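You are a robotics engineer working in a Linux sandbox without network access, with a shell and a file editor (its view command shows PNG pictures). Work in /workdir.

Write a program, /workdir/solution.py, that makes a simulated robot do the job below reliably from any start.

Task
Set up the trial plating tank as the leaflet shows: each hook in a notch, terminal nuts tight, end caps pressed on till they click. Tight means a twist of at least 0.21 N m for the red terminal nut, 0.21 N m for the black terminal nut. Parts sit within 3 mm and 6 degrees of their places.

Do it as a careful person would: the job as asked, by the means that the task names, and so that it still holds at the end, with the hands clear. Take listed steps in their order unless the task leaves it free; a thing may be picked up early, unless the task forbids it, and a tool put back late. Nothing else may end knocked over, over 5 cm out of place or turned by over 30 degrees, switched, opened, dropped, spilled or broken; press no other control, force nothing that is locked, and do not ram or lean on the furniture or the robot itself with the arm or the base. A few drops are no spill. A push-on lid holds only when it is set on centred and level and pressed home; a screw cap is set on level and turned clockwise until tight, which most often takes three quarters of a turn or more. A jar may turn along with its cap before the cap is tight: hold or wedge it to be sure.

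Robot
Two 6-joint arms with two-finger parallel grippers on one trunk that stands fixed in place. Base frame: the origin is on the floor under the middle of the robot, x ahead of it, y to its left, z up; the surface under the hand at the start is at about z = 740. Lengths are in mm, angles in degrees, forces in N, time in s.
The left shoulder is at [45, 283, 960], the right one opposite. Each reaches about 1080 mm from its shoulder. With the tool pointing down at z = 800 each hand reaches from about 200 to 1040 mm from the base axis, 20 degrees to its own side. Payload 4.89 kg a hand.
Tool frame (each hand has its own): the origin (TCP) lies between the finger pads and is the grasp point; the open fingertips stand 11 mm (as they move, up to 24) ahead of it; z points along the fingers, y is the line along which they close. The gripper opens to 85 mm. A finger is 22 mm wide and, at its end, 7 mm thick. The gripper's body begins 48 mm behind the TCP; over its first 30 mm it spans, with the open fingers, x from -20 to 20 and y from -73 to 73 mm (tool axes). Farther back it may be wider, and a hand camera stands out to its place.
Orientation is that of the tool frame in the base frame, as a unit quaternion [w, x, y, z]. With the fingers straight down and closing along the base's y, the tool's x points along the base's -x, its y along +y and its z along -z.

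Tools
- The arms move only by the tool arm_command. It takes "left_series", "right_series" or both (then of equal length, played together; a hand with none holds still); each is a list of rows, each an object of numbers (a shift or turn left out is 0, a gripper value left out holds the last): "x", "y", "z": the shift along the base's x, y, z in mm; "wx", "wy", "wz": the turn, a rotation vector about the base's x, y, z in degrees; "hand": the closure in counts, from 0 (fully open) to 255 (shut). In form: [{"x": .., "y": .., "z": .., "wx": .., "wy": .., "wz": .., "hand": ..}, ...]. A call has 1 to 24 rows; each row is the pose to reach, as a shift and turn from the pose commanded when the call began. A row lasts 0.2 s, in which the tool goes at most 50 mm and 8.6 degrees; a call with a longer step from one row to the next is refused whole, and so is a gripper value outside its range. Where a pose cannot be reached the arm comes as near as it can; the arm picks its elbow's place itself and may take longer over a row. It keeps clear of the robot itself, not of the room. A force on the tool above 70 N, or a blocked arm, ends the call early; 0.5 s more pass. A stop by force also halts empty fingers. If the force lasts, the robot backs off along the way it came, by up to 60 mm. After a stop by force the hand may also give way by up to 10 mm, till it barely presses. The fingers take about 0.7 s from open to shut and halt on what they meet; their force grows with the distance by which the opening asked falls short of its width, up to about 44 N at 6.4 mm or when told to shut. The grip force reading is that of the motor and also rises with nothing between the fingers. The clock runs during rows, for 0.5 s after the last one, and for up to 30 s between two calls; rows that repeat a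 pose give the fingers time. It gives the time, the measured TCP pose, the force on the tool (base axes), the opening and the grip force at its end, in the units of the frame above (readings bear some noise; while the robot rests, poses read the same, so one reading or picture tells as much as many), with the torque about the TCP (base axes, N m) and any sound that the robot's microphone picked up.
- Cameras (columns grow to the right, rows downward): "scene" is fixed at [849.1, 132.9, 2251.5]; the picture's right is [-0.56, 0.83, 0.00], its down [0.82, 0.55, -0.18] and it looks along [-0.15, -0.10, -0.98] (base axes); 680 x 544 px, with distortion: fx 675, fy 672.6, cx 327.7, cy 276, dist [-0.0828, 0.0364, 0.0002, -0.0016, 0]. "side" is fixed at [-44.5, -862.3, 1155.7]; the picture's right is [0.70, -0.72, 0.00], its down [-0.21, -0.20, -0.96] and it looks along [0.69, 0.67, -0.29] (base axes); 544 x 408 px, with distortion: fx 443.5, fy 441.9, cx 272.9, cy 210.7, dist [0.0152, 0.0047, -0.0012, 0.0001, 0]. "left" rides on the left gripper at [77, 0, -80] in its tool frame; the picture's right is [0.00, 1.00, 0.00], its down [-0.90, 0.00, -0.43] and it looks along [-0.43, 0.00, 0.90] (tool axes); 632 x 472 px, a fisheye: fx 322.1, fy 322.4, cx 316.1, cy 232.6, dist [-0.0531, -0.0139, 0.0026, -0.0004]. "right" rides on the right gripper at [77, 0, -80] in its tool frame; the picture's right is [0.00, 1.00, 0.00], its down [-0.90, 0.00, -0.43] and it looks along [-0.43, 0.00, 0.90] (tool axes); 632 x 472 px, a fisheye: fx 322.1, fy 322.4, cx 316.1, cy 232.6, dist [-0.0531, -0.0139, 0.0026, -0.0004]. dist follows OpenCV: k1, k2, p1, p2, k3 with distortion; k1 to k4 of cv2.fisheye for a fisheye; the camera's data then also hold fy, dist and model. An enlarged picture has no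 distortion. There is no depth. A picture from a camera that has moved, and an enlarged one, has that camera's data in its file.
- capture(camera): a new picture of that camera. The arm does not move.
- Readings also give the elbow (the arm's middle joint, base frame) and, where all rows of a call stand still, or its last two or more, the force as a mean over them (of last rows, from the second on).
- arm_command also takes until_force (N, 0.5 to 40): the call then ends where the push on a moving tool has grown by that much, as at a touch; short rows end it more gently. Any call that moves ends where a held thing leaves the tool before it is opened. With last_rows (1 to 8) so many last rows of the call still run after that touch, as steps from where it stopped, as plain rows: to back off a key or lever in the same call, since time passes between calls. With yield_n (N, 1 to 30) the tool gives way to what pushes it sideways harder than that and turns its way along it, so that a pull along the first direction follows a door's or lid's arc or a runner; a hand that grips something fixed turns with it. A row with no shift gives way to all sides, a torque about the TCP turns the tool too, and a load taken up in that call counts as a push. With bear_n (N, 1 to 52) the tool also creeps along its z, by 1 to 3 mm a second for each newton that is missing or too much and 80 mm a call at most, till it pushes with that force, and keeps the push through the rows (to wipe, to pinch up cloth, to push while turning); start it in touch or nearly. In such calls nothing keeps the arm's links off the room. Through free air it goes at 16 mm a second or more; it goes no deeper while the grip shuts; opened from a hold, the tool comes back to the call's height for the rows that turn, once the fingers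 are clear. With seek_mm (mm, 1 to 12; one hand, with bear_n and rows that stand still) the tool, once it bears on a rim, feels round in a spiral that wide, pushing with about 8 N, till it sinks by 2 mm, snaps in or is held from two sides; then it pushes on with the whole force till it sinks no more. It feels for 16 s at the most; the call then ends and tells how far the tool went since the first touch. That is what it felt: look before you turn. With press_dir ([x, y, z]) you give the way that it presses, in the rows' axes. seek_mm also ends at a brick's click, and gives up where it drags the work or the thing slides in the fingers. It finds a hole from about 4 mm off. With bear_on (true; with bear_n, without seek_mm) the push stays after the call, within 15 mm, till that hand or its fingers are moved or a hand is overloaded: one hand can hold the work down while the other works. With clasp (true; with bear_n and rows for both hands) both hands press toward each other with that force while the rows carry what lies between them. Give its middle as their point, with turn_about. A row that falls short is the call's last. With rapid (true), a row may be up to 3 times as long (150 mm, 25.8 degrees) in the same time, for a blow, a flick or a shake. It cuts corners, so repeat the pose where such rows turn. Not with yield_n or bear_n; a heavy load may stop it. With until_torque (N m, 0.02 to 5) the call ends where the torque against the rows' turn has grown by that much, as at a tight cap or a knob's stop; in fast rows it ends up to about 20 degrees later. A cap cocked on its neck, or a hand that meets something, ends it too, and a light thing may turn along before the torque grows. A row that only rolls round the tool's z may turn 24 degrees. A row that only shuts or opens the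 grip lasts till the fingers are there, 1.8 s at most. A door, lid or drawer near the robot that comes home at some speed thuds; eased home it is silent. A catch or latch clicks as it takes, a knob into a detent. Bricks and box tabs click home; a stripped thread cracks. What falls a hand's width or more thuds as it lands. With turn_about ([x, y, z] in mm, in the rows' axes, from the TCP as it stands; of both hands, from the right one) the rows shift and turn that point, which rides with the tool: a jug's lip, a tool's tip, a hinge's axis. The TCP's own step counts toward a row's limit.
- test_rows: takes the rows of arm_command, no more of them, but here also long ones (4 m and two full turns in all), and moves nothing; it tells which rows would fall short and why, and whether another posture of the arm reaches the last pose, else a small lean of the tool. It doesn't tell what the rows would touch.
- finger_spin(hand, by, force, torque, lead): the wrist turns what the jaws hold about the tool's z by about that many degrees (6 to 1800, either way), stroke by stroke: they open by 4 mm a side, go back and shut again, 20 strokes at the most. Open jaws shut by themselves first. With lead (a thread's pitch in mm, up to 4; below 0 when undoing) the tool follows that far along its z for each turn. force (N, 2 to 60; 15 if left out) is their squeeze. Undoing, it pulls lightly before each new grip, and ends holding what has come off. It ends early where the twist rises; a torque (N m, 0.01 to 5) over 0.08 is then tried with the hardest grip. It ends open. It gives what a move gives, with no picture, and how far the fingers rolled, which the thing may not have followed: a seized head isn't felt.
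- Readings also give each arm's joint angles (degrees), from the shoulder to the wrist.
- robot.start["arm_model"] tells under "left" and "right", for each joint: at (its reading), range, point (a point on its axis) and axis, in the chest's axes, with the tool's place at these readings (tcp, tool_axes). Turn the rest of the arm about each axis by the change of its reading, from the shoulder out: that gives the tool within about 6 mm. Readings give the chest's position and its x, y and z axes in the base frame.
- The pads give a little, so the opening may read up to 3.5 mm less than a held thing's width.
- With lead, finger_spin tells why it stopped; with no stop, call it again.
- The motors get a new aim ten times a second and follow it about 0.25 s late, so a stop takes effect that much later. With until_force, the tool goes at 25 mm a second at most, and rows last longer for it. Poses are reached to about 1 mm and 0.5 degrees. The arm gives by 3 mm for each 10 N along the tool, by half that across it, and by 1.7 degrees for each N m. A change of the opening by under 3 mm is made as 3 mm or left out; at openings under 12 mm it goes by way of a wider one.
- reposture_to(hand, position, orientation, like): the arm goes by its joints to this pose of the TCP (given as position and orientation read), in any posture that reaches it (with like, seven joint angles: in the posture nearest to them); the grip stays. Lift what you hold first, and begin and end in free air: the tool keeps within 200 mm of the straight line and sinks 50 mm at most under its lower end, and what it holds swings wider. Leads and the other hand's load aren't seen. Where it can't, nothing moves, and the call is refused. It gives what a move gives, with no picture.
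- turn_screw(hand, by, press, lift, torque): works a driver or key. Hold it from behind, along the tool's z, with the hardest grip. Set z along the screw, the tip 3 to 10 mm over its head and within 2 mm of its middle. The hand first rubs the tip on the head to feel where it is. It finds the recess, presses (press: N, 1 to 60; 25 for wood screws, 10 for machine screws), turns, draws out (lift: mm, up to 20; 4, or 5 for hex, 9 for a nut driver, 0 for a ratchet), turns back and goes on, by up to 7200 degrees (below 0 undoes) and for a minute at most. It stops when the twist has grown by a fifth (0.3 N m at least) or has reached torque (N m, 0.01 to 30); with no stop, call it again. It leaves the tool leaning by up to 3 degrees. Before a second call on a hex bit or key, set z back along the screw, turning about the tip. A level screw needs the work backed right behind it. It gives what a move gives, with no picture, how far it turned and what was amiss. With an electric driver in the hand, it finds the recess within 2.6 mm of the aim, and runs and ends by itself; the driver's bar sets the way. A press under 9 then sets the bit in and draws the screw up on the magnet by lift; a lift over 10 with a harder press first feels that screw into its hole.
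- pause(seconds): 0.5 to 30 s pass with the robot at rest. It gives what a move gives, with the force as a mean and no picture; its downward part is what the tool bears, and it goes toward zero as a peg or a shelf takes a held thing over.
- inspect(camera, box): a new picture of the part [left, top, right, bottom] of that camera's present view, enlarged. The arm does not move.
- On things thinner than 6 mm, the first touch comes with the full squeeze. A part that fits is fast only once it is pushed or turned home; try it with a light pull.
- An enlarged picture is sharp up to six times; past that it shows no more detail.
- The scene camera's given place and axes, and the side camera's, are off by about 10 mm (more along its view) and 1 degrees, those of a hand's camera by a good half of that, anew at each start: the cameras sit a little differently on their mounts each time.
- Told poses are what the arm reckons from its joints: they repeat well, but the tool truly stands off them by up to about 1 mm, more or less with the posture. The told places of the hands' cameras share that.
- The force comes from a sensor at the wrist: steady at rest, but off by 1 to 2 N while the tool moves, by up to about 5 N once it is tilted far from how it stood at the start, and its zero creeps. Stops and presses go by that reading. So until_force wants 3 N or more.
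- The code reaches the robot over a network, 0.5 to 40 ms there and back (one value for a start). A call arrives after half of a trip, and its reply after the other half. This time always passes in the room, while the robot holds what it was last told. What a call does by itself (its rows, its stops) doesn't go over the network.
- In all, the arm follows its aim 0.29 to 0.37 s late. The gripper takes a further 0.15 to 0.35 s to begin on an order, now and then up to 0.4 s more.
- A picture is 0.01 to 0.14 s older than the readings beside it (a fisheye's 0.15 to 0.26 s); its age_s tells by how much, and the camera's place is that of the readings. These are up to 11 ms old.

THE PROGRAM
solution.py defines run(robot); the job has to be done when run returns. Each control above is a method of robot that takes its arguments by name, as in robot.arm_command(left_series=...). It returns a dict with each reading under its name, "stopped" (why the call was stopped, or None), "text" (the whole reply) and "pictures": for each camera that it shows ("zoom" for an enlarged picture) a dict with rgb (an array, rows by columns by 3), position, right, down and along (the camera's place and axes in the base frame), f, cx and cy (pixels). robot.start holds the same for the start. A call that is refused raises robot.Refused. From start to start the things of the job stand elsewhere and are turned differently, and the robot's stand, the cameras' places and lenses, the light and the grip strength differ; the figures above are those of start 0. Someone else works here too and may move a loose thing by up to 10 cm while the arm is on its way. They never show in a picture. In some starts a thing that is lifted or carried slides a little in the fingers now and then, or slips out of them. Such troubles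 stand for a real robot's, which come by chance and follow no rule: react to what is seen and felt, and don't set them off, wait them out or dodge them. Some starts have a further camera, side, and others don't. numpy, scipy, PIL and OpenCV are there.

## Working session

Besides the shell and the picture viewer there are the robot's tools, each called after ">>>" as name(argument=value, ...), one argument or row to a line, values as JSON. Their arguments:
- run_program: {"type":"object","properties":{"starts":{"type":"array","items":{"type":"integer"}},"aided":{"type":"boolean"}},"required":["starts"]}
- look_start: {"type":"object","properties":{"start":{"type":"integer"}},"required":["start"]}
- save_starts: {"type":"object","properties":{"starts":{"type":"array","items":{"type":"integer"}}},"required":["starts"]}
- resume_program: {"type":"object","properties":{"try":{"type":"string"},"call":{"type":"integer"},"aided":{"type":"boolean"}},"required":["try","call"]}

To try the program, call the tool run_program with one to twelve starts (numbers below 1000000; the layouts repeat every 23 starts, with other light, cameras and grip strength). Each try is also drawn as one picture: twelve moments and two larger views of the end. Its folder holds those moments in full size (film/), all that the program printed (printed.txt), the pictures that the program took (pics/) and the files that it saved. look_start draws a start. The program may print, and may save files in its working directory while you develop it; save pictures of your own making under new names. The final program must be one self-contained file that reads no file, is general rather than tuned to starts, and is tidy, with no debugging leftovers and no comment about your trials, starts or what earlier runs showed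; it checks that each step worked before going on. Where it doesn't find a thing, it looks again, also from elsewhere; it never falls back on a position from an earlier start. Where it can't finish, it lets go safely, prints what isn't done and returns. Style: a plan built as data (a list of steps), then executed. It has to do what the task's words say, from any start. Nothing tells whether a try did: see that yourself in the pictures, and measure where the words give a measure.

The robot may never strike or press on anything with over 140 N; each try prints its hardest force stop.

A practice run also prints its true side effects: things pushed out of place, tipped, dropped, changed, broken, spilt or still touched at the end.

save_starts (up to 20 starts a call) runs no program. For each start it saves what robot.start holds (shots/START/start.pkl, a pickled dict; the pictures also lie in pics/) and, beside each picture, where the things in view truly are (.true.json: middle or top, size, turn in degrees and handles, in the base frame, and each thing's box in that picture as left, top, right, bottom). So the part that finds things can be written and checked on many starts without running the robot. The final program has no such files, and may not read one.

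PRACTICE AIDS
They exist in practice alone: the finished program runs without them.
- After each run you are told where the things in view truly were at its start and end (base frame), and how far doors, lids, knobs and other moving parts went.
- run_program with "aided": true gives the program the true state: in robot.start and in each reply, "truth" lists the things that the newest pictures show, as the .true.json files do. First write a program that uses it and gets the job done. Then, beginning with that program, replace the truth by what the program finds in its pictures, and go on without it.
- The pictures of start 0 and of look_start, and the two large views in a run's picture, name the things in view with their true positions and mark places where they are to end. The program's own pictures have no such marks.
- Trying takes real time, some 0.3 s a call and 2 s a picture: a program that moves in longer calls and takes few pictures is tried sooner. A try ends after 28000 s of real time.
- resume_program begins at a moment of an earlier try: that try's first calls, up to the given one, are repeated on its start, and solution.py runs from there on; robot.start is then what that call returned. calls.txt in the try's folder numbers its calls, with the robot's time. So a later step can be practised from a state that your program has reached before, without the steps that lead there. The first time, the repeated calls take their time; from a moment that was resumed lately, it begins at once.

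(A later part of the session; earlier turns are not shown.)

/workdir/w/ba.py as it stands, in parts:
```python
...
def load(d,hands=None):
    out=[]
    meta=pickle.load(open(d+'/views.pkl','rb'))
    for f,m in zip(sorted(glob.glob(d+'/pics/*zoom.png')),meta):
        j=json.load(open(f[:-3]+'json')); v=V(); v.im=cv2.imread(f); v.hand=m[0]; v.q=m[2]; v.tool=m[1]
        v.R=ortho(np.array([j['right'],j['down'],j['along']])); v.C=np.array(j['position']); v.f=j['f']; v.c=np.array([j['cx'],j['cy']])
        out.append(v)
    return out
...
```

```bash
cd /workdir && cat w/ba.py w/lines.py w/dims.py w/dimfit.py
```

```text
import numpy as np, cv2, json, glob, pickle, sys, time
from scipy.spatial.transform import Rotation as Rot
from scipy.optimize import least_squares
import scipy.sparse as sp
def ortho(M):
    u,_,v=np.linalg.svd(M); return u@v
class V: pass
def load(d,hands=None):
    out=[]
    meta=pickle.load(open(d+'/views.pkl','rb'))
    for f,m in zip(sorted(glob.glob(d+'/pics/*zoom.png')),meta):
        j=json.load(open(f[:-3]+'json')); v=V(); v.im=cv2.imread(f); v.hand=m[0]; v.q=m[2]; v.tool=m[1]
        v.R=ortho(np.array([j['right'],j['down'],j['along']])); v.C=np.array(j['position']); v.f=j['f']; v.c=np.array([j['cx'],j['cy']])
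        out.append(v)
    return out
def feats(v):
    K=np.array([[v.f,0,v.c[0]],[0,v.f,v.c[1]],[0,0,1]])
    d=v.R.T@np.linalg.inv(K)@[316,316,1]; t=(780-v.C[2])/d[2]; P=v.C+t*d
    s=np.linalg.norm(P-v.C)/v.f*0.8
    A=np.array([[0,s,P[0]-450*s],[s,0,P[1]-450*s],[0,0,780]])-np.outer(v.C,[0,0,1])
    H=K@v.R@A
    g=cv2.cvtColor(v.im,cv2.COLOR_BGR2GRAY)
    w=cv2.warpPerspective(g,H,(900,900),flags=cv2.INTER_LINEAR|cv2.WARP_INVERSE_MAP,borderMode=cv2.BORDER_REPLICATE)
    m=np.zeros_like(g); m[6:-24,6:-6]=255
    m=cv2.warpPerspective(m,H,(900,900),flags=cv2.WARP_INVERSE_MAP)
    sift=cv2.SIFT_create(contrastThreshold=0.012,enable_precise_upscale=True)
    kp=sift.detect(w,m); seen=set(); k2=[]
    for k in kp:
        if k.pt in seen or k.size>14: continue
        seen.add(k.pt); k.angle=0; k2.append(k)
    kp,de=sift.compute(w,k2)
    p=cv2.perspectiveTransform(np.array([k.pt for k in kp])[None],H)[0]
    v.x=(p-v.c)/v.f; v.de=np.sqrt(de/de.sum(1,keepdims=True))
def match(vs):
    M=[]
    for i,a in enumerate(vs):
        for j,b in enumerate(vs[:i]):
            ra=np.c_[a.x,np.ones(len(a.x))]@a.R; rb=np.c_[b.x,np.ones(len(b.x))]@b.R
            ra/=np.linalg.norm(ra,axis=1)[:,None]; rb/=np.linalg.norm(rb,axis=1)[:,None]
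            t=b.C-a.C; n=np.cross(ra,t); n/=np.linalg.norm(n,axis=1)[:,None]
            S=a.de@b.de.T; S[np.abs(n@rb.T)>0.04]=0
            k=S.argmax(1); ok=(S.argmax(0)[k]==np.arange(len(k)))
            s=np.sort(S,1); ok&=(s[:,-1]>0.9)&((1-s[:,-1])<0.55*(1-s[:,-2]))
            for p in np.nonzero(ok)[0]:
                q=k[p]; u=np.linalg.lstsq(np.c_[ra[p],-rb[q]],t,rcond=None)[0]; X=a.C+u[0]*ra[p]
                if u.min()>100 and 715<X[2]<1300 and ra[p]@rb[q]<0.995: M.append((i,p,j,q))
    return np.array(M)
def cams(vs,x):
    Rs,Cs=[],[]
    for i,v in enumerate(vs):
        h=x[0:6] if v.hand=='right' else x[6:12]; e=x[12+6*i:18+6*i]
        Rs.append(Rot.from_rotvec(h[:3]+e[:3]).as_matrix()@v.R); Cs.append(v.C+v.R.T@(h[3:]+e[3:]))
    return np.array(Rs),np.array(Cs)
def solve(vs,M,sr=0.04,st=0.4):
    xa=np.array([np.r_[vs[i].x[p],1] for i,p,j,q in M]); xb=np.array([np.r_[vs[j].x[q],1] for i,p,j,q in M])
    def epi(x):
        R,C=cams(vs,x); ra=np.einsum('ni,nij->nj',xa,R[M[:,0]]); rb=np.einsum('ni,nij->nj',xb,R[M[:,2]]); t=C[M[:,2]]-C[M[:,0]]
        na=np.cross(ra,t); nb=np.cross(rb,t)
        return (na*rb).sum(1)/np.sqrt((na**2).sum(1)+(nb**2).sum(1))*520
    n=12+6*len(vs); x=np.zeros(n)
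    sig=np.r_[np.tile([0.012]*3+[6]*3,2),np.tile([np.radians(sr)]*3+[st]*3,len(vs))]
    for sc in (8,4,2,1,0.6,0.4,0.4,0.4):
        r=epi(x); J=np.stack([(epi(x+np.eye(n)[k]*sig[k]*1e-3)-r)/1e-3 for k in range(n)],1)
        w=1/(1+(r/sc)**2)**2/max(sc,0.5)**2
        H=J.T@(J*w[:,None])+np.eye(n); x=x-sig*np.linalg.solve(H,J.T@(w*r)+x/sig)
    r=epi(x); return x,r,np.sqrt(np.diag(np.linalg.inv(H)))*sig
if __name__=='__main__':
    np.set_printoptions(precision=2,suppress=True,linewidth=150)
    for d in sys.argv[1:]:
        t=time.time(); vs=load(d)
        for v in vs: feats(v)
        M=match(vs)
        for sr,st in ((0.002,0.02),(0.05,0.5)):
            x,r,sd=solve(vs,M,sr,st); U=np.array([57.3]*3+[1]*3)
            print(d,len(M),'inl',(abs(r)<1).sum(),'med',np.median(abs(r)),time.time()-t)
            print(' R',x[:6]*U,sd[:6]*U,'\n L',x[6:12]*U,sd[6:12]*U)
        print((x[12:].reshape(-1,6)*U).std(0))
        R,C=cams(vs,x); pickle.dump((x,R,C),open(d+'/ba.pkl','wb'))
from ba import *
def segs(v):
    lab=cv2.cvtColor(cv2.GaussianBlur(v.im,(0,0),0.6),cv2.COLOR_BGR2LAB)
    lsd=cv2.createLineSegmentDetector(cv2.LSD_REFINE_STD,1.0,0.6,0.9)
    s=lsd.detect(lab[:,:,0])[0].reshape(-1,2,2)
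    s=s[np.linalg.norm(s[:,0]-s[:,1],axis=1)>9]
    v.s=s; r=np.concatenate([(s-v.c)/v.f,np.ones((len(s),2,1))],2)@v.R
    v.rays=r/np.linalg.norm(r,axis=2,keepdims=True); n=np.cross(r[:,0],r[:,1]); v.n=n/np.linalg.norm(n,axis=1)[:,None]
def recon(vs,zmax=1300,tol=0.9):
    out=[]
    for i,a in enumerate(vs):
        cand=[]
        for j,b in enumerate(vs):
            if j==i: continue
            t=b.C-a.C
            d=(b.n@t)[None,None,:]/(a.rays@b.n.T+1e-12)   # seg,2,segb
            z=a.C[2]+d*a.rays[:,:,2:]
            ok=((d>80)&(z>734)&(z<zmax)).all(1)&(np.abs(a.n@b.n.T)<0.992)
            p,q=np.nonzero(ok); D=d[p,:,q]; X=a.C+D[:,:,None]*a.rays[p]
            Y=X-b.C; Y/=np.linalg.norm(Y,axis=2,keepdims=True)
            e=b.rays[q,1]-b.rays[q,0]; u=((Y-b.rays[q,:1])*e[:,None]).sum(2)/(e*e).sum(1)[:,None]
            lo,hi=u.min(1),u.max(1); ov=np.minimum(hi,1)-np.maximum(lo,0)
            k=(ov>0.5*np.minimum(hi-lo,1))&(ov>0.2*np.maximum(hi-lo,1))
            cand.append(np.c_[p[k],np.full(k.sum(),j),q[k],D[k],(b.n[q[k]][:,None]*a.rays[p[k]]).sum(2)])
        c=np.concatenate(cand); c=c[np.argsort(c[:,0],kind='stable')]
        for g in np.split(c,np.nonzero(np.diff(c[:,0]))[0]+1):
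            if len(g)<2: continue
            err=np.abs((g[:,None,3:5]-g[None,:,3:5])*g[None,:,5:7]).max(2)
            w=np.maximum(0,1-(err/tol)**2)
            st=np.r_[0,np.nonzero(np.diff(g[:,1]))[0]+1]
            sc=np.maximum.reduceat(w,st,axis=1).sum(1); k=sc.argmax()
            if sc[k]<2.3: continue
            W=w[k][:,None]*g[:,5:7]**2; D=(W*g[:,3:5]).sum(0)/W.sum(0)
            out.append((a.C+D[:,None]*a.rays[int(g[0,0])],sc[k],i))
    return out
def loadcal(d):
    vs=load(d); x,R,C=pickle.load(open(d+'/ba.pkl','rb'))
    for v,r,c in zip(vs,R,C): v.R=r; v.C=c
    return vs
if __name__=='__main__':
    d=sys.argv[1]; vs=loadcal(d); t=time.time()
    for v in vs: segs(v)
    print([len(v.s) for v in vs],time.time()-t); L=recon(vs); print(len(L),time.time()-t)
    pickle.dump(L,open(d+'/lines.pkl','wb'))
    im=np.full((1000,1800,3),255,np.uint8)
    for X,s,i in L:
        c=cv2.applyColorMap(np.uint8([[np.clip((X[:,2].mean()-735)/160*255,0,255)]]),cv2.COLORMAP_TURBO)[0,0].tolist()
        p=np.c_[900-X[:,1],1200-X[:,0]]*16
        cv2.line(im,tuple(p[0].astype(int)),tuple(p[1].astype(int)),c,1,cv2.LINE_AA,4)
    cv2.imwrite('w/a.png',im)
import pickle,numpy as np,sys
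def show(d,c,yaw,half,zr=(730,1400),minn=2,minlen=12):
    L=pickle.load(open(d+'/lines.pkl','rb')); X=np.array([l[0] for l in L])
    for it in range(3):
        a=np.radians(yaw); R=np.array([[np.cos(a),-np.sin(a),0],[np.sin(a),np.cos(a),0],[0,0,1]])
        Y=(X-[c[0],c[1],740])@R; Y=Y[((np.abs(Y[:,:,:2])<half).all((1,2)))&(Y[:,:,2].min(1)>zr[0]-740)&(Y[:,:,2].max(1)<zr[1]-740)]
        D=Y[:,1]-Y[:,0]; l=np.linalg.norm(D,axis=1); an=(np.degrees(np.arctan2(D[:,1],D[:,0]))+45)%90-45
        k=(abs(an)<(4,1,0.5)[it])&(l>40)&(abs(D[:,2])<2); yaw+=np.average(an[k],weights=l[k]**2)
    print('yaw',yaw)
    for ax in range(3):
        k=(abs(D[:,ax])/l>0.9995)&(l>minlen); Z=Y[k]; o=[i for i in range(3) if i!=ax]; m=Z.mean(1)[:,o]; used=np.zeros(len(m),bool); rows=[]
        while (~used).any():
            n=(np.linalg.norm(m[:,None]-m[None],axis=2)<0.9)&~used[None]&~used[:,None]; i=n.sum(1).argmax()
            if n[i].sum()>=minn: rows.append((*m[n[i]].mean(0),Z[n[i]][:,:,ax].min(),Z[n[i]][:,:,ax].max(),n[i].sum()))
            used|=n[i]
        print('along','xyz'[ax],'; '.join('(%.1f,%.1f) %.0f..%.0f n%d'%r for r in sorted(rows)))
if __name__=='__main__':
    print('tank'); show('runs/006_start17',(625,30),-90,(152,110),minn=3)
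    print('tank'); show('runs/006_start0',(613,-80),164,(152,110),minn=3)
    print('rack'); show('runs/006_start17',(627,-308),-92,(130,65))
    print('rack'); show('runs/006_start1',(700,-450),-90,(140,75))
    print('stand'); show('runs/006_start17',(622,441),-101,(35,110))
    print('stand'); show('runs/006_start1',(567,226),-80,(35,110))
    print('rest'); show('runs/006_start0',(654,157),4,(100,70),(730,756))
    print('shelf'); show('runs/006_start17',(900,30),0,(140,240),(730,860),minlen=40)
    print('shelf'); show('runs/006_start1',(930,-180),0,(140,280),(730,860),minlen=40)
from lib import *
def dimfit(make,P,insts,reaches=(2,2,1,1,0.6,0.4,0.3,0.3),fixed=(),slack=FREE):
    """insts: list of [T, views]; joint fit of dims P and poses"""
    P=dict(P); names=[k for k in P if k not in fixed]
    for reach in reaches:
        S=make(**P); rows=[];ws=[];rs=[]; n=len(names); alt=[make(**{**P,k:P[k]+0.02}) for k in names]
        for ii,(T,views) in enumerate(insts):
            for v in views:
                eye=apply(inverse(T),v.eye); p,t=visible_edges(S,T,v)
                if len(p)<4: continue
                off,w,J=edge_terms(v,apply(T,p),t@T[:3,:3].T,apply(T,S.middle),reach)
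                D=np.zeros((len(p),n+6*len(insts))); D[:,n+6*ii:n+6*ii+6]=J
                for k,A in enumerate(alt):
                    q,_=A.outline(eye); d,j=cKDTree(q).query(p); m=(q[j]-p)/0.02; m[d>0.1]=0
                    D[:,k]=((m@T[:3,:3].T)*J[:,:3]).sum(1)
                rows.append(D); ws.append(w); rs.append(off)
        D,w,r=np.vstack(rows),np.concatenate(ws),np.concatenate(rs)
        pr=np.diag(np.r_[np.full(n,0.3*reach**2),np.tile(1/np.r_[slack[:3],np.radians(slack[3:])]**2,len(insts))]); st=np.zeros(D.shape[1])
        for _ in range(4):
            W=w/(1+((r-D@st)/(0.7*reach))**2); st=np.linalg.solve(D.T@(D*W[:,None])+pr,D.T@(W*r))
        for k,s in zip(names,st): P[k]+=s
        for ii,ins in enumerate(insts): ins[0]=nudged(ins[0],st[n+6*ii:n+6*ii+6],apply(ins[0],S.middle))
    print(' '.join('%s=%.2f'%kv for kv in P.items()),'| score %.2f'%w.mean())
    return make(**P)
def tpose(c,yaw,tilt,mid):
    T=turn(EZ,yaw)@turn(EX,tilt); T[:3,3]=np.array(c)-T[:3,:3]@mid; return T
A=oldviews('runs/005_start1','runs/006_start1',['right']*19+['left']*8)
B=oldviews('runs/007_start1','runs/006_start1'); C=oldviews('runs/006_start1','runs/006_start1')
```

View /workdir/start0/pics/000_scene.png

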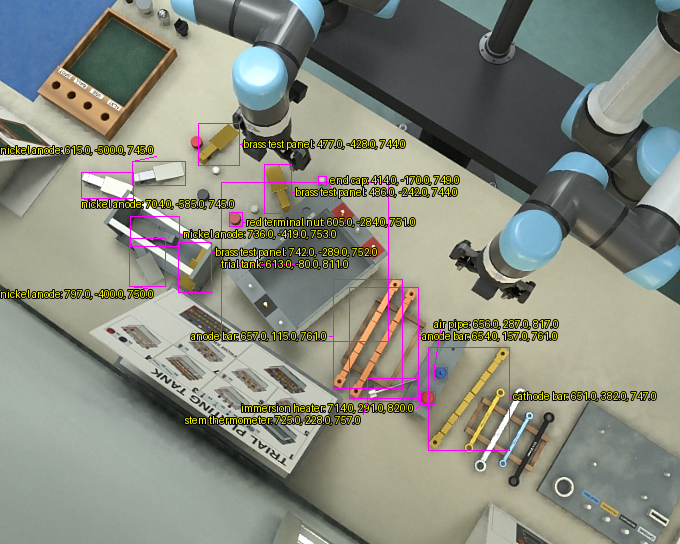

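```bash
cd /workdir && ls runs/006_start1/pics | head -50; python3 w/sheet.py w/a.png 5 380 runs/006_start1/pics/*zoom.png; cat w/sheet.py; cat w/d1.py w/d2.py | head -80; python3 - <<'E'
import json
print(json.dumps(json.load(open('shots/1/pics/000_scene.true.json')))[:2500])
E
```

```text
000_left.json
000_left.png
000_right.json
000_right.png
000_scene.json
000_scene.png
000_side.json
000_side.png
004_zoom.json
004_zoom.png
008_zoom.json
008_zoom.png
011_zoom.json
011_zoom.png
015_zoom.json
015_zoom.png
018_zoom.json
018_zoom.png
022_zoom.json
022_zoom.png
025_zoom.json
025_zoom.png
029_zoom.json
029_zoom.png
032_zoom.json
032_zoom.png
037_zoom.json
037_zoom.png
041_zoom.json
041_zoom.png
044_zoom.json
044_zoom.png
048_zoom.json
048_zoom.png
052_zoom.json
052_zoom.png
055_zoom.json
055_zoom.png
059_zoom.json
059_zoom.png
062_zoom.json
062_zoom.png
066_zoom.json
066_zoom.png
import sys,cv2,glob,numpy as np
def sheet(files,out,cols=3,size=632):
    ims=[]
    for f in files:
        im=cv2.imread(f) if isinstance(f,str) else f
        s=size/max(im.shape[:2]); im=cv2.resize(im,None,fx=s,fy=s,interpolation=cv2.INTER_AREA if s<1 else cv2.INTER_LINEAR)
        c=np.zeros((size,size,3),np.uint8); c[:im.shape[0],:im.shape[1]]=im[:size,:size]
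        if isinstance(f,str): cv2.putText(c,f.split('/')[-1][:-4],(4,16),0,0.55,(0,0,255),2)
        ims.append(c)
    while len(ims)%cols: ims.append(np.zeros_like(ims[0]))
    cv2.imwrite(out,np.vstack([np.hstack(ims[i:i+cols]) for i in range(0,len(ims),cols)]))
if __name__=='__main__':
    sheet(sys.argv[4:],sys.argv[1],int(sys.argv[2]),int(sys.argv[3]))
from dimfit import *
# hanger frame: origin = middle of the hook's roof, z up, plate on +y
def hanger(w=10,d=11.5,h=14,s=3,sl=34,lip=15,pw=19,pl=68,t=1.5,py=10):
    return Shape([box(w,d,(0,h)),box(w,(d-s,d),(-sl,0)),box(w,(-d,s-d),(-lip,0)),box(pw,(py-t/2,py+t/2),(-sl-pl,-sl))])
P=dict(w=10,d=11.5,h=14,s=3,sl=34,lip=15,pw=19,pl=68,t=1.5,py=10)
S=hanger(**P); print(S.middle); ims=[]
def best(S,c,views,yaws,tilts):
    res=[]
    for yaw in yaws:
        for tilt in tilts:
            for roll in (0,90,180,270):
                T=turn(EZ,yaw)@turn(EX,tilt)@turn(EZ,roll); T[:3,3]=np.array(c)-T[:3,:3]@S.middle
                T,ta=fit(S,T,views,reaches=(5,3,2,1,0.5)); res.append((support(ta),yaw,tilt,roll,T))
    res.sort(key=lambda r:-r[0]); print([np.round(r[:4],2) for r in res[:3]]); return res[0][4]
ins=[[best(S,(467,-106,761),A[:3],(0,180,-9,171),(90,)),A[:3]],[best(S,(522,-407,752),A[3:6],(78,-102),(90,)),A[3:6]+A[8:9]]]
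S1=dimfit(hanger,P,ins); print(ins[0][0],ins[1][0])
P['t']=4; S=hanger(**P)
i2=[[best(S,(507,-483,745),A[6:9],(153,-27),(78,)),A[5:9]]]
S2=dimfit(hanger,P,i2); print(i2[0][0],apply(i2[0][0],S2.middle))
ims=[draw(v,[Thing('',S1,ins[0][0])]) for v in A[:3]]+[draw(v,[Thing('',S1,ins[1][0]),Thing('',S2,i2[0][0])]) for v in (A[5],A[7],A[8])]
sheet(ims,'w/a.png',3,632)
from dimfit import *
def tank(X=145,Y0=-104.3,Y1=104.6,xi=107,yd=57.6,top=123,zu=115,fr=-98,fz=119,bx=125,by=99,bz=12,px=126,pw=17,ph=20,ym=-24.3,dy=50,sx=125,sr=4,sz=142,sc=2.5,st=3,pr=4,pz=141,pc=3,pt=2.6,hx=70,hy=80,r1=8,r2=4.3,r3=8.7):
    rounds=[]
    for s in(-1,1):
        for k in(-1,0,1):
            if (s>0)==(k!=0): rounds.append((s*sx,ym+k*dy,[(top,sr),(sz-sc,sr),(sz,st)]))
            else: rounds.append((s*sx,ym+k*dy,[(top,pr),(pz-pc,pr),(pz,pt)]))
    return Shape([box((xi,X),(Y0,yd),(zu,top)),box((-X,-xi),(Y0,yd),(zu,top)),box(X,(yd,Y1),(zu,top)),box(xi,(Y0,fr),(zu,fz)),box(bx,(Y0,by),(0,bz))],rounds,
        marks=sum([rectangle((s*(px-pw),s*(px+pw)),(ym+k*dy-ph,ym+k*dy+ph),top) for s,k in((1,-1),(1,1),(-1,0))],[]),
        rings=[(-hx,hy,top,r1),(0,hy,top,r2),(hx,hy,top,r3)],pitch=2)
import inspect
def defaults(f): return {k:v.default for k,v in inspect.signature(f).parameters.items()}
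ins=[[turn(EZ,0)@pose(turn(EZ,-93)[:3,:3],(621,-178,740)),B[:12]+A[13:16]+C]]
ins[0][0],ta=fit(tank(),ins[0][0],ins[0][1],reaches=(4,2,1))
S=dimfit(tank,defaults(tank),ins,fixed=('top','ym'),reaches=(1.5,1,1,0.6,0.4,0.3)); print(ins[0][0]); TK=Thing('',S,ins[0][0])
ims=[draw(v,[TK]) for v in (B[2],B[6],B[8])]
def abar(L=137,e=117,ew=10,eh=10,w=7,bh=10,H=15,r0=105,n0=28,n1=52,hr=4.7,hx=125,rw=7):
    return Shape([box((e,L),ew,(0,eh)),box((-L,-e),ew,(0,eh)),box(e,w,(0,bh)),box(n0,rw,(bh,H)),box((n1,r0),rw,(bh,H)),box((-r0,-n1),rw,(bh,H))],rings=[(hx,0,eh,hr),(-hx,0,eh,hr)],pitch=2)
def cbar(L=137,e=117,ew=10,eh=10,w=7,bh=10,H=15,r0=100,n0=12,n1=48,n2=72,hr=4.7,hx=125,rw=7):
    return Shape([box((e,L),ew,(0,eh)),box((-L,-e),ew,(0,eh)),box(e,w,(0,bh))]+[box((s*a,s*b),rw,(bh,H)) for s in(-1,1) for a,b in((n0,n1),(n2,r0))],rings=[(hx,0,eh,hr),(-hx,0,eh,hr)],pitch=2)
VB=[B[12],B[14],B[15],B[17],A[19],A[20],A[23]]+C[9:]
ins=[[pose(turn(EZ,8)[:3,:3],(655,64,754)),VB]]; S=dimfit(abar,{**defaults(abar),'e':113},ins,reaches=(3,3,2,2,1,1,0.6,0.4,0.3)); AB=Thing('',S,ins[0][0]); print(ins[0][0][:3,3])
ins=[[pose(turn(EZ,8)[:3,:3],(649,105,754)),VB]]; S=dimfit(cbar,{**defaults(cbar),'e':113},ins,reaches=(3,3,2,2,1,1,0.6,0.4,0.3)); CB=Thing('',S,ins[0][0]); print(ins[0][0][:3,3])
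ims+=[draw(v,[AB,CB]) for v in (A[20],B[14],B[17])]
sheet(ims,'w/a.png',3,632)
{"time_s": 0.0, "things": [{"name": "trial tank", "centre": [621.0, -178.0, 811.0], "size": [290.0, 209.0, 142.0], "yaw": -93.0, "tilt": 0, "foot_top_z": [740.0, 882.0], "box": [287, 183, 455, 324]}, {"name": "anode bar", "centre": [661.0, 22.0, 761.0], "size": [274.0, 20.0, 15.0], "yaw": 8.0, "tilt": 0, "foot_top_z": [754.0, 769.0], "box": [272, 170, 289, 291]}, {"name": "nickel anode", "centre": [768.0, -178.0, 745.0], "size": [38.0, 23.0, 116.0], "yaw": -11.0, "tilt": 78, "foot_top_z": [721.0, 769.0], "box": [356, 187, 403, 203]}, {"name": "nickel anode", "centre": [507.0, -483.0, 745.0], "size": [38.0, 23.0, 116.0], "yaw": 153.0, "tilt": 78, "foot_top_z": [721.0, 769.0], "box": [478, 321, 532, 366]}, {"name": "cathode bar", "centre": [649.0, 105.0, 761.0], "size": [274.0, 20.0, 15.0], "yaw": 8.0, "tilt": 0, "foot_top_z": [754.0, 769.0], "box": [231, 169, 252, 289]}, {"name": "brass test panel", "centre": [467.0, -106.0, 761.0], "size": [38.0, 23.0, 116.0], "yaw": -99.0, "tilt": 101, "foot_top_z": [731.0, 790.0], "box": [293, 313, 349, 342]}, {"name": "brass test panel", "centre": [745.0, -472.0, 750.0], "size": [38.0, 23.0, 116.0], "yaw": -129.0, "tilt": 72, "foot_top_z": [721.0, 779.0], "box": [490, 242, 495, 250]}, {"name": "brass test panel", "centre": [522.0, -407.0, 752.0], "size": [38.0, 23.0, 116.0], "yaw": 78.0, "tilt": 90, "foot_top_z": [740.0, 763.0], "box": [455, 300, 486, 356]}, {"name": "anode bar", "centre": [655.0, 64.0, 761.0], "size": [274.0, 20.0, 15.0], "yaw": 8.0, "tilt": 0, "foot_top_z": [754.0, 769.0], "box": [251, 170, 271, 290]}, {"name": "nickel anode", "centre": [764.0, -362.0, 779.0], "size": [38.0, 23.0, 116.0], "yaw": -93.0, "tilt": 41, "foot_top_z": [727.0, 830.0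], "box": [456, 199, 476, 219]}, {"name": "nickel anode", "centre": [699.0, -401.0, 750.0], "size": [38.0, 23.0, 116.0], "yaw": -100.0, "tilt": 73, "foot_top_z": [721.0, 779.0], "box": [465, 233, 488, 273]}, {"name": "immersion heater", "centre": [624.0, 236.0, 820.0], "size": [26.0, 26.0, 136.0], "yaw": -80.0, "tilt": 0, "foot_top_z": [752.0, 888.0], "box": [161, 200, 184, 231]}, {"name": "stem thermometer", "centre": [716.0, 343.0, 762.0], "size": [32.0, 32.0, 113.0], "yaw": -50.0, "tilt": 96, "foot_top_z": [735.0, 789.0], "box": [135, 157, 150, 179]}, {"name": "air pipe", "centre": [567.0, 226.0, 817.0], "size": [24.0, 24.0, 130.0], "yaw": -80.0, "tilt": 0, "foot_top_z": [752.0, 882.0], "box": [158, 231, 183, 257]}, {"name": "red terminal nut", "centre": [442.0,
```

View /workdir/w/a.png

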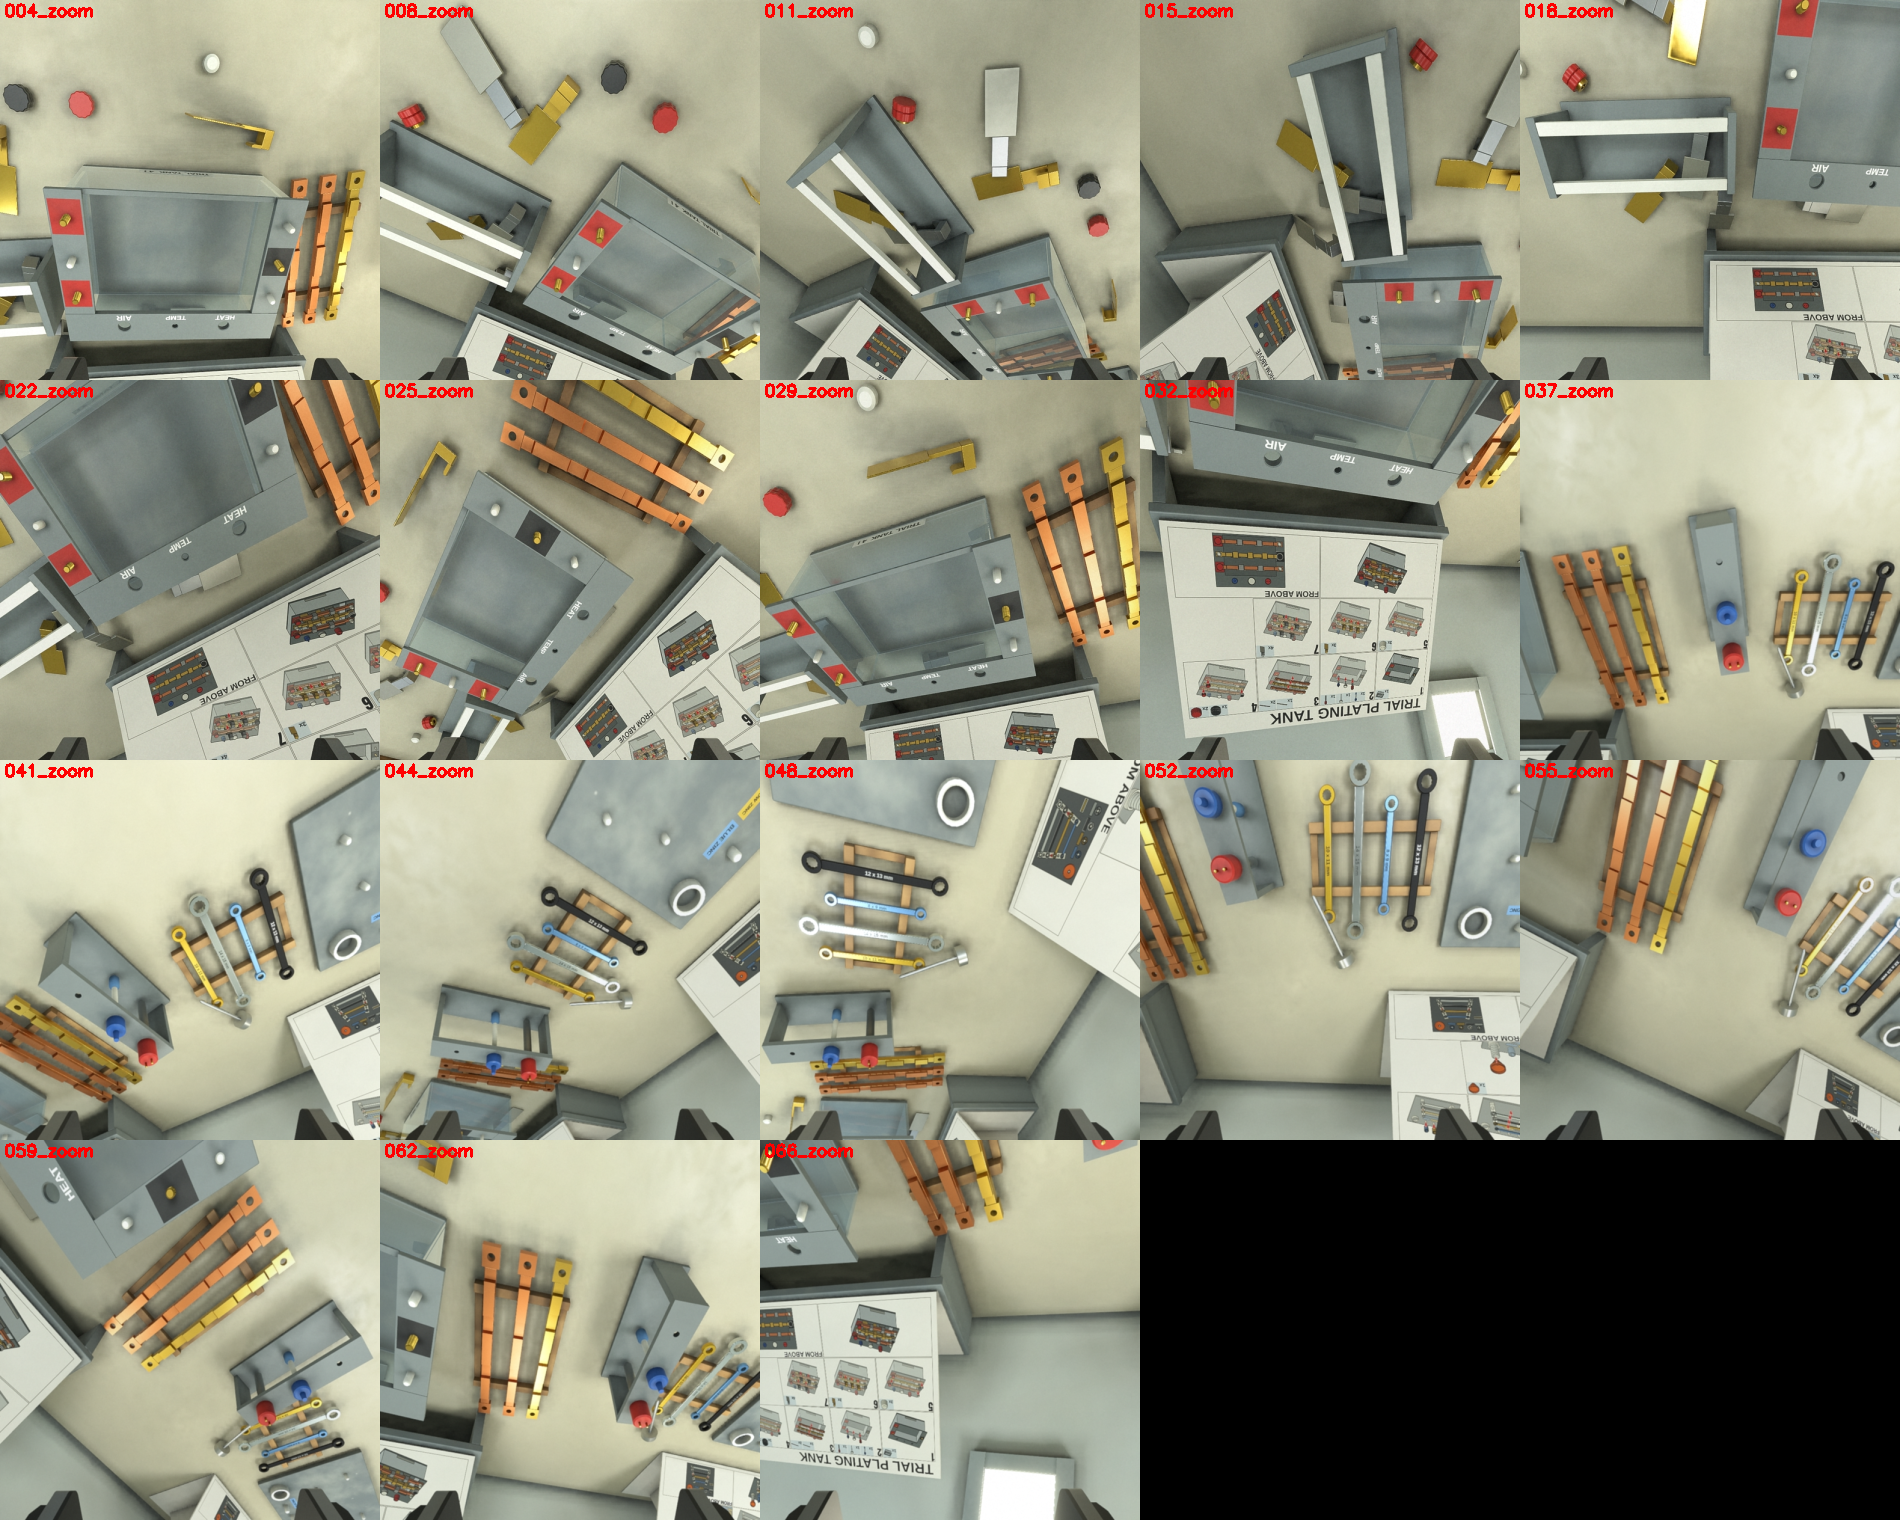

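```bash
cd /workdir && python3 - <<'E'
import pickle,json,numpy as np
s=pickle.load(open('shots/0/start.pkl','rb'))
print([k for k in s]); m=s['arm_model']
for h in ('right','left'):
    print(h,{k:v for k,v in m[h].items() if k!='joints'})
    for j in m[h].get('joints',[]): print('  ',j)
for k in range(23):
    s=pickle.load(open(f'shots/{k}/start.pkl','rb')); print(k,s['chest position'],s['chest axes'][0],s['right_position'],s['left_position'],list(s['pictures']))
print({k:v for k,v in s['pictures']['right'].items() if k!='rgb'})
E
cat runs/006_start1/pics/008_zoom.json; head -c 1200 runs/006_start1/calls.txt
```

```text
['stopped', 'text', 'time_s', 'left_position', 'left_orientation', 'left_ft_force', 'left_wrist_torque', 'left_opening', 'left_grasp_force', 'left_joint angles', 'left_elbow', 'right_position', 'right_orientation', 'right_ft_force', 'right_wrist_torque', 'right_opening', 'right_grasp_force', 'right_joint angles', 'right_elbow', 'chest position', 'chest axes', 'pictures', 'arm_model']
right {'at': [10.32, 0.59, 0.0, 92.9, 93.53, 89.95, 10.31], 'range': [[-170.0, 170.0], [-95.0, 112.0], [0.0, 0.0], [2.0, 164.0], [-66.0, 273.0], [-170.0, 170.0], [-175.0, 175.0]], 'point': [[60.0, -420.0, 0.0], [35.3, -284.2, 0.0], [35.3, -284.2, 0.0], [63.1, -412.3, 425.0], [448.0, -342.2, 401.1], [425.3, -217.3, 401.1], [523.7, -199.3, 301.1]], 'axis': [[0.0, 0.0, 1.0], [-0.1791, 0.9838, 0.0], [0.0, 0.0, 0.0], [-0.1791, 0.9838, 0.0], [0.1791, -0.9838, 0.0], [-0.9838, -0.1791, -0.0005], [0.0003, 0.001, -1.0]], 'slides': [False, False, False, False, False, False, False], 'tcp': [523.7, -199.1, 159.1], 'tool_axes': [[-1.0, -0.0001, -0.0003], [-0.0001, 1.0, 0.001], [0.0003, 0.001, -1.0]]}
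left {'at': [6.26, -3.29, 0.0, 98.87, 95.57, 90.0, 6.25], 'range': [[-170.0, 170.0], [-95.0, 112.0], [0.0, 0.0], [2.0, 164.0], [-66.0, 273.0], [-170.0, 170.0], [-175.0, 175.0]], 'point': [[60.0, 420.0, 0.0], [45.0, 282.8, 0.0], [45.0, 282.8, 0.0], [35.0, 415.7, 424.3], [422.8, 373.2, 386.2], [408.9, 246.9, 386.2], [508.3, 236.0, 286.2]], 'axis': [[0.0, 0.0, -1.0], [0.109, 0.994, 0.0], [0.0, 0.0, 0.0], [0.109, 0.994, 0.0], [-0.109, -0.994, 0.0], [0.994, -0.109, -0.0001], [0.0001, 0.0, 1.0]], 'slides': [False, False, False, False, False, False, False], 'tcp': [508.3, 236.0, 144.2], 'tool_axes': [[-1.0, 0.0001, 0.0001], [0.0001, 1.0, 0.0], [-0.0001, 0.0, -1.0]]}
0 [0.1, 0.0, 959.9] [1.0, 0.0004, 0.0] [523.6, -199.0, 1119.1] [508.2, 236.0, 1104.2] ['scene', 'right', 'left', 'side']
1 [0.2, 0.0, 960.1] [1.0, 0.0004, 0.0] [596.3, -356.7, 1032.7] [522.0, 203.3, 1122.7] ['scene', 'right', 'left', 'side']
2 [0.2, -0.0, 960.0] [1.0, 0.0, 0.0] [537.3, -158.4, 1031.7] [696.2, 317.8, 1043.2] ['scene', 'right', 'left', 'side']
3 [-0.1, 0.1, 960.0] [1.0, 0.0, 0.0] [549.0, -113.1, 1055.6] [679.3, 425.1, 1052.8] ['scene', 'right', 'left', 'side']
4 [0.0, 0.2, 960.0] [1.0, 0.0, 0.0] [533.1, -171.8, 1063.3] [608.0, 281.3, 1088.7] ['scene', 'right', 'left', 'side']
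5 [-0.1, 0.2, 960.0] [1.0, 0.0, 0.0] [542.4, -141.8, 1085.2] [507.6, 237.8, 1112.3] ['scene', 'right', 'left', 'side']
6 [0.1, -0.1, 959.7] [1.0, 0.0, 0.0] [552.2, -94.0, 1040.5] [623.4, 428.2, 1114.2] ['scene', 'right', 'left', 'side']
7 [0.2, 0.2, 960.0] [1.0, 0.0004, 0.0] [573.7, -288.7, 1127.5] [498.6, 255.7, 1125.7] ['scene', 'right', 'left', 'side']
8 [0.0, 0.2, 960.0] [1.0, 0.0, 0.0] [619.5, -264.8, 1070.0] [557.9, 279.4, 1095.3] ['scene', 'right', 'left', 'side']
9 [-0.0, -0.1, 960.0] [1.0, 0.0, 0.0] [549.5, -111.3, 1037.0] [583.0, 354.3, 1121.7] ['scene', 'right', 'left', 'side']
10 [-0.1, 0.1, 959.9] [1.0, 0.0004, 0.0] [519.4, -302.6, 1128.2] [522.4, 202.7, 1118.3] ['scene', 'right', 'left', 'side']
11 [0.0, 0.1, 960.0] [1.0, 0.0, 0.0] [531.6, -178.4, 1092.8] [532.5, 175.8, 1077.9] ['scene', 'right', 'left', 'side']
12 [-0.1, -0.1, 959.9] [1.0, 0.0, 0.0] [616.1, -136.1, 1055.9] [520.3, 321.4, 1079.7] ['scene', 'right', 'left', 'side']
13 [0.1, 0.0, 960.1] [1.0, 0.0, 0.0] [584.4, -286.2, 1055.1] [546.0, 126.1, 1129.2] ['scene', 'right', 'left', 'side']
14 [-0.1, -0.1, 960.1] [1.0, 0.0, 0.0] [547.4, -119.1, 1130.7] [488.7, 274.4, 1110.1] ['scene', 'right', 'left', 'side']
15 [0.1, -0.1, 959.9] [1.0, 0.0, 0.0] [545.0, -130.5, 1063.7] [598.0, 507.7, 1049.6] ['scene', 'right', 'left', 'side']
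16 [0.1, 0.0, 960.2] [1.0, 0.0, 0.0] [538.1, -156.4, 1075.6] [675.0, 354.7, 1036.6] ['scene', 'right', 'left', 'side']
17 [0.1, 0.1, 960.0] [1.0, 0.0, 0.0] [553.3, -92.2, 1056.2] [623.0, 410.5, 1027.1] ['scene', 'right', 'left', 'side']
18 [0.0, -0.2, 959.9] [1.0, 0.0, 0.0] [535.8, -165.1, 1113.8] [542.0, 323.5, 1073.2] ['scene', 'right', 'left', 'side']
19 [-0.0, 0.1, 960.1] [1.0, 0.0004, 0.0] [616.1, -324.4, 1040.3] [603.9, 234.3, 1104.7] ['scene', 'right', 'left', 'side']
20 [0.1, -0.1, 960.0] [1.0, 0.0, 0.0] [543.5, -140.0, 1097.4] [497.5, 375.3, 1046.5] ['scene', 'right', 'left', 'side']
21 [-0.1, -0.1, 959.9] [1.0, 0.0, 0.0] [470.3, -63.9, 1119.3] [540.0, 339.4, 1129.0] ['scene', 'right', 'left', 'side']
22 [-0.1, 0.0, 960.1] [1.0, 0.0, 0.0] [527.0, -191.2, 1105.9] [521.5, 205.3, 1115.1] ['scene', 'right', 'left', 'side']
{'position': array([ 450.5, -190. , 1186.1]), 'right': array([0.0023, 1.    , 0.0021]), 'down': array([ 0.9046, -0.003 ,  0.4262]), 'along': array([ 4.262e-01,  9.000e-04, -9.046e-01]), 'f': 322.1, 'cx': 316.1, 'cy': 232.6, 'fy': 322.4, 'dist': array([-0.0531, -0.0139,  0.0026, -0.0004]), 'model': 'fisheye', 'age_s': 0.161}
{"position": [351.0, -380.2, 1149.3], "right": [-0.4438, 0.8815, -0.1613], "down": [0.5407, 0.407, 0.7362], "along": [0.7146, 0.2395, -0.6572], "f": 520.8, "cx": 316.1, "cy": 490.7, "age_s": 0.218}1 2.0 s arm_command
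2 3.8 s arm_command
3 4.8 s pause
4 4.8 s inspect
5 6.6 s arm_command
6 7.6 s pause
7 7.6 s inspect
8 9.2 s arm_command
9 10.2 s pause
10 10.2 s inspect
11 11.9 s arm_command
12 12.9 s pause
13 12.9 s inspect
14 15.5 s arm_command
15 16.5 s pause
16 16.5 s inspect
17 18.1 s arm_command
18 19.1 s pause
19 19.1 s inspect
20 20.7 s arm_command
21 21.7 s pause
22 21.7 s inspect
23 23.5 s arm_command
24 24.5 s pause
25 24.5 s inspect
26 26.5 s arm_command
27 27.5 s pause
28 27.5 s inspect
29 29.6 s arm_command
30 31.6 s arm_command
31 32.6 s pause
32 32.6 s inspect
33 34.2 s arm_command
34 35.2 s pause
35 35.2 s inspect
36 36.8 s arm_command
37 37.8 s pause
38 37.8 s inspect
39 40.2 s arm_command
40 41.2 s pause
41 41.2 s inspect
42 44.6 s arm_command
43 45.6 s pause
44 45.6 s inspect
45 47.2 s arm_command
46 48.2 s pause
47 48.2 s inspect
48 49.8 s arm_command
49 50.8 s pause
50 50.8 s inspect
51 52.4 s arm_command
52 53.4 s pause
53 53.4 s inspect
54 55.2 s arm_command
55 56.2 s pause
56 56.2 s inspect
```

```bash
cd /workdir && python3 w/sheet.py w/a.png 4 470 $(ls runs/005_start1/pics/*zoom.png | sed -n '10,13p;22,27p') $(ls runs/007_start1/pics/*zoom.png | sed -n '19,20p')
```

```text
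(no output)
```

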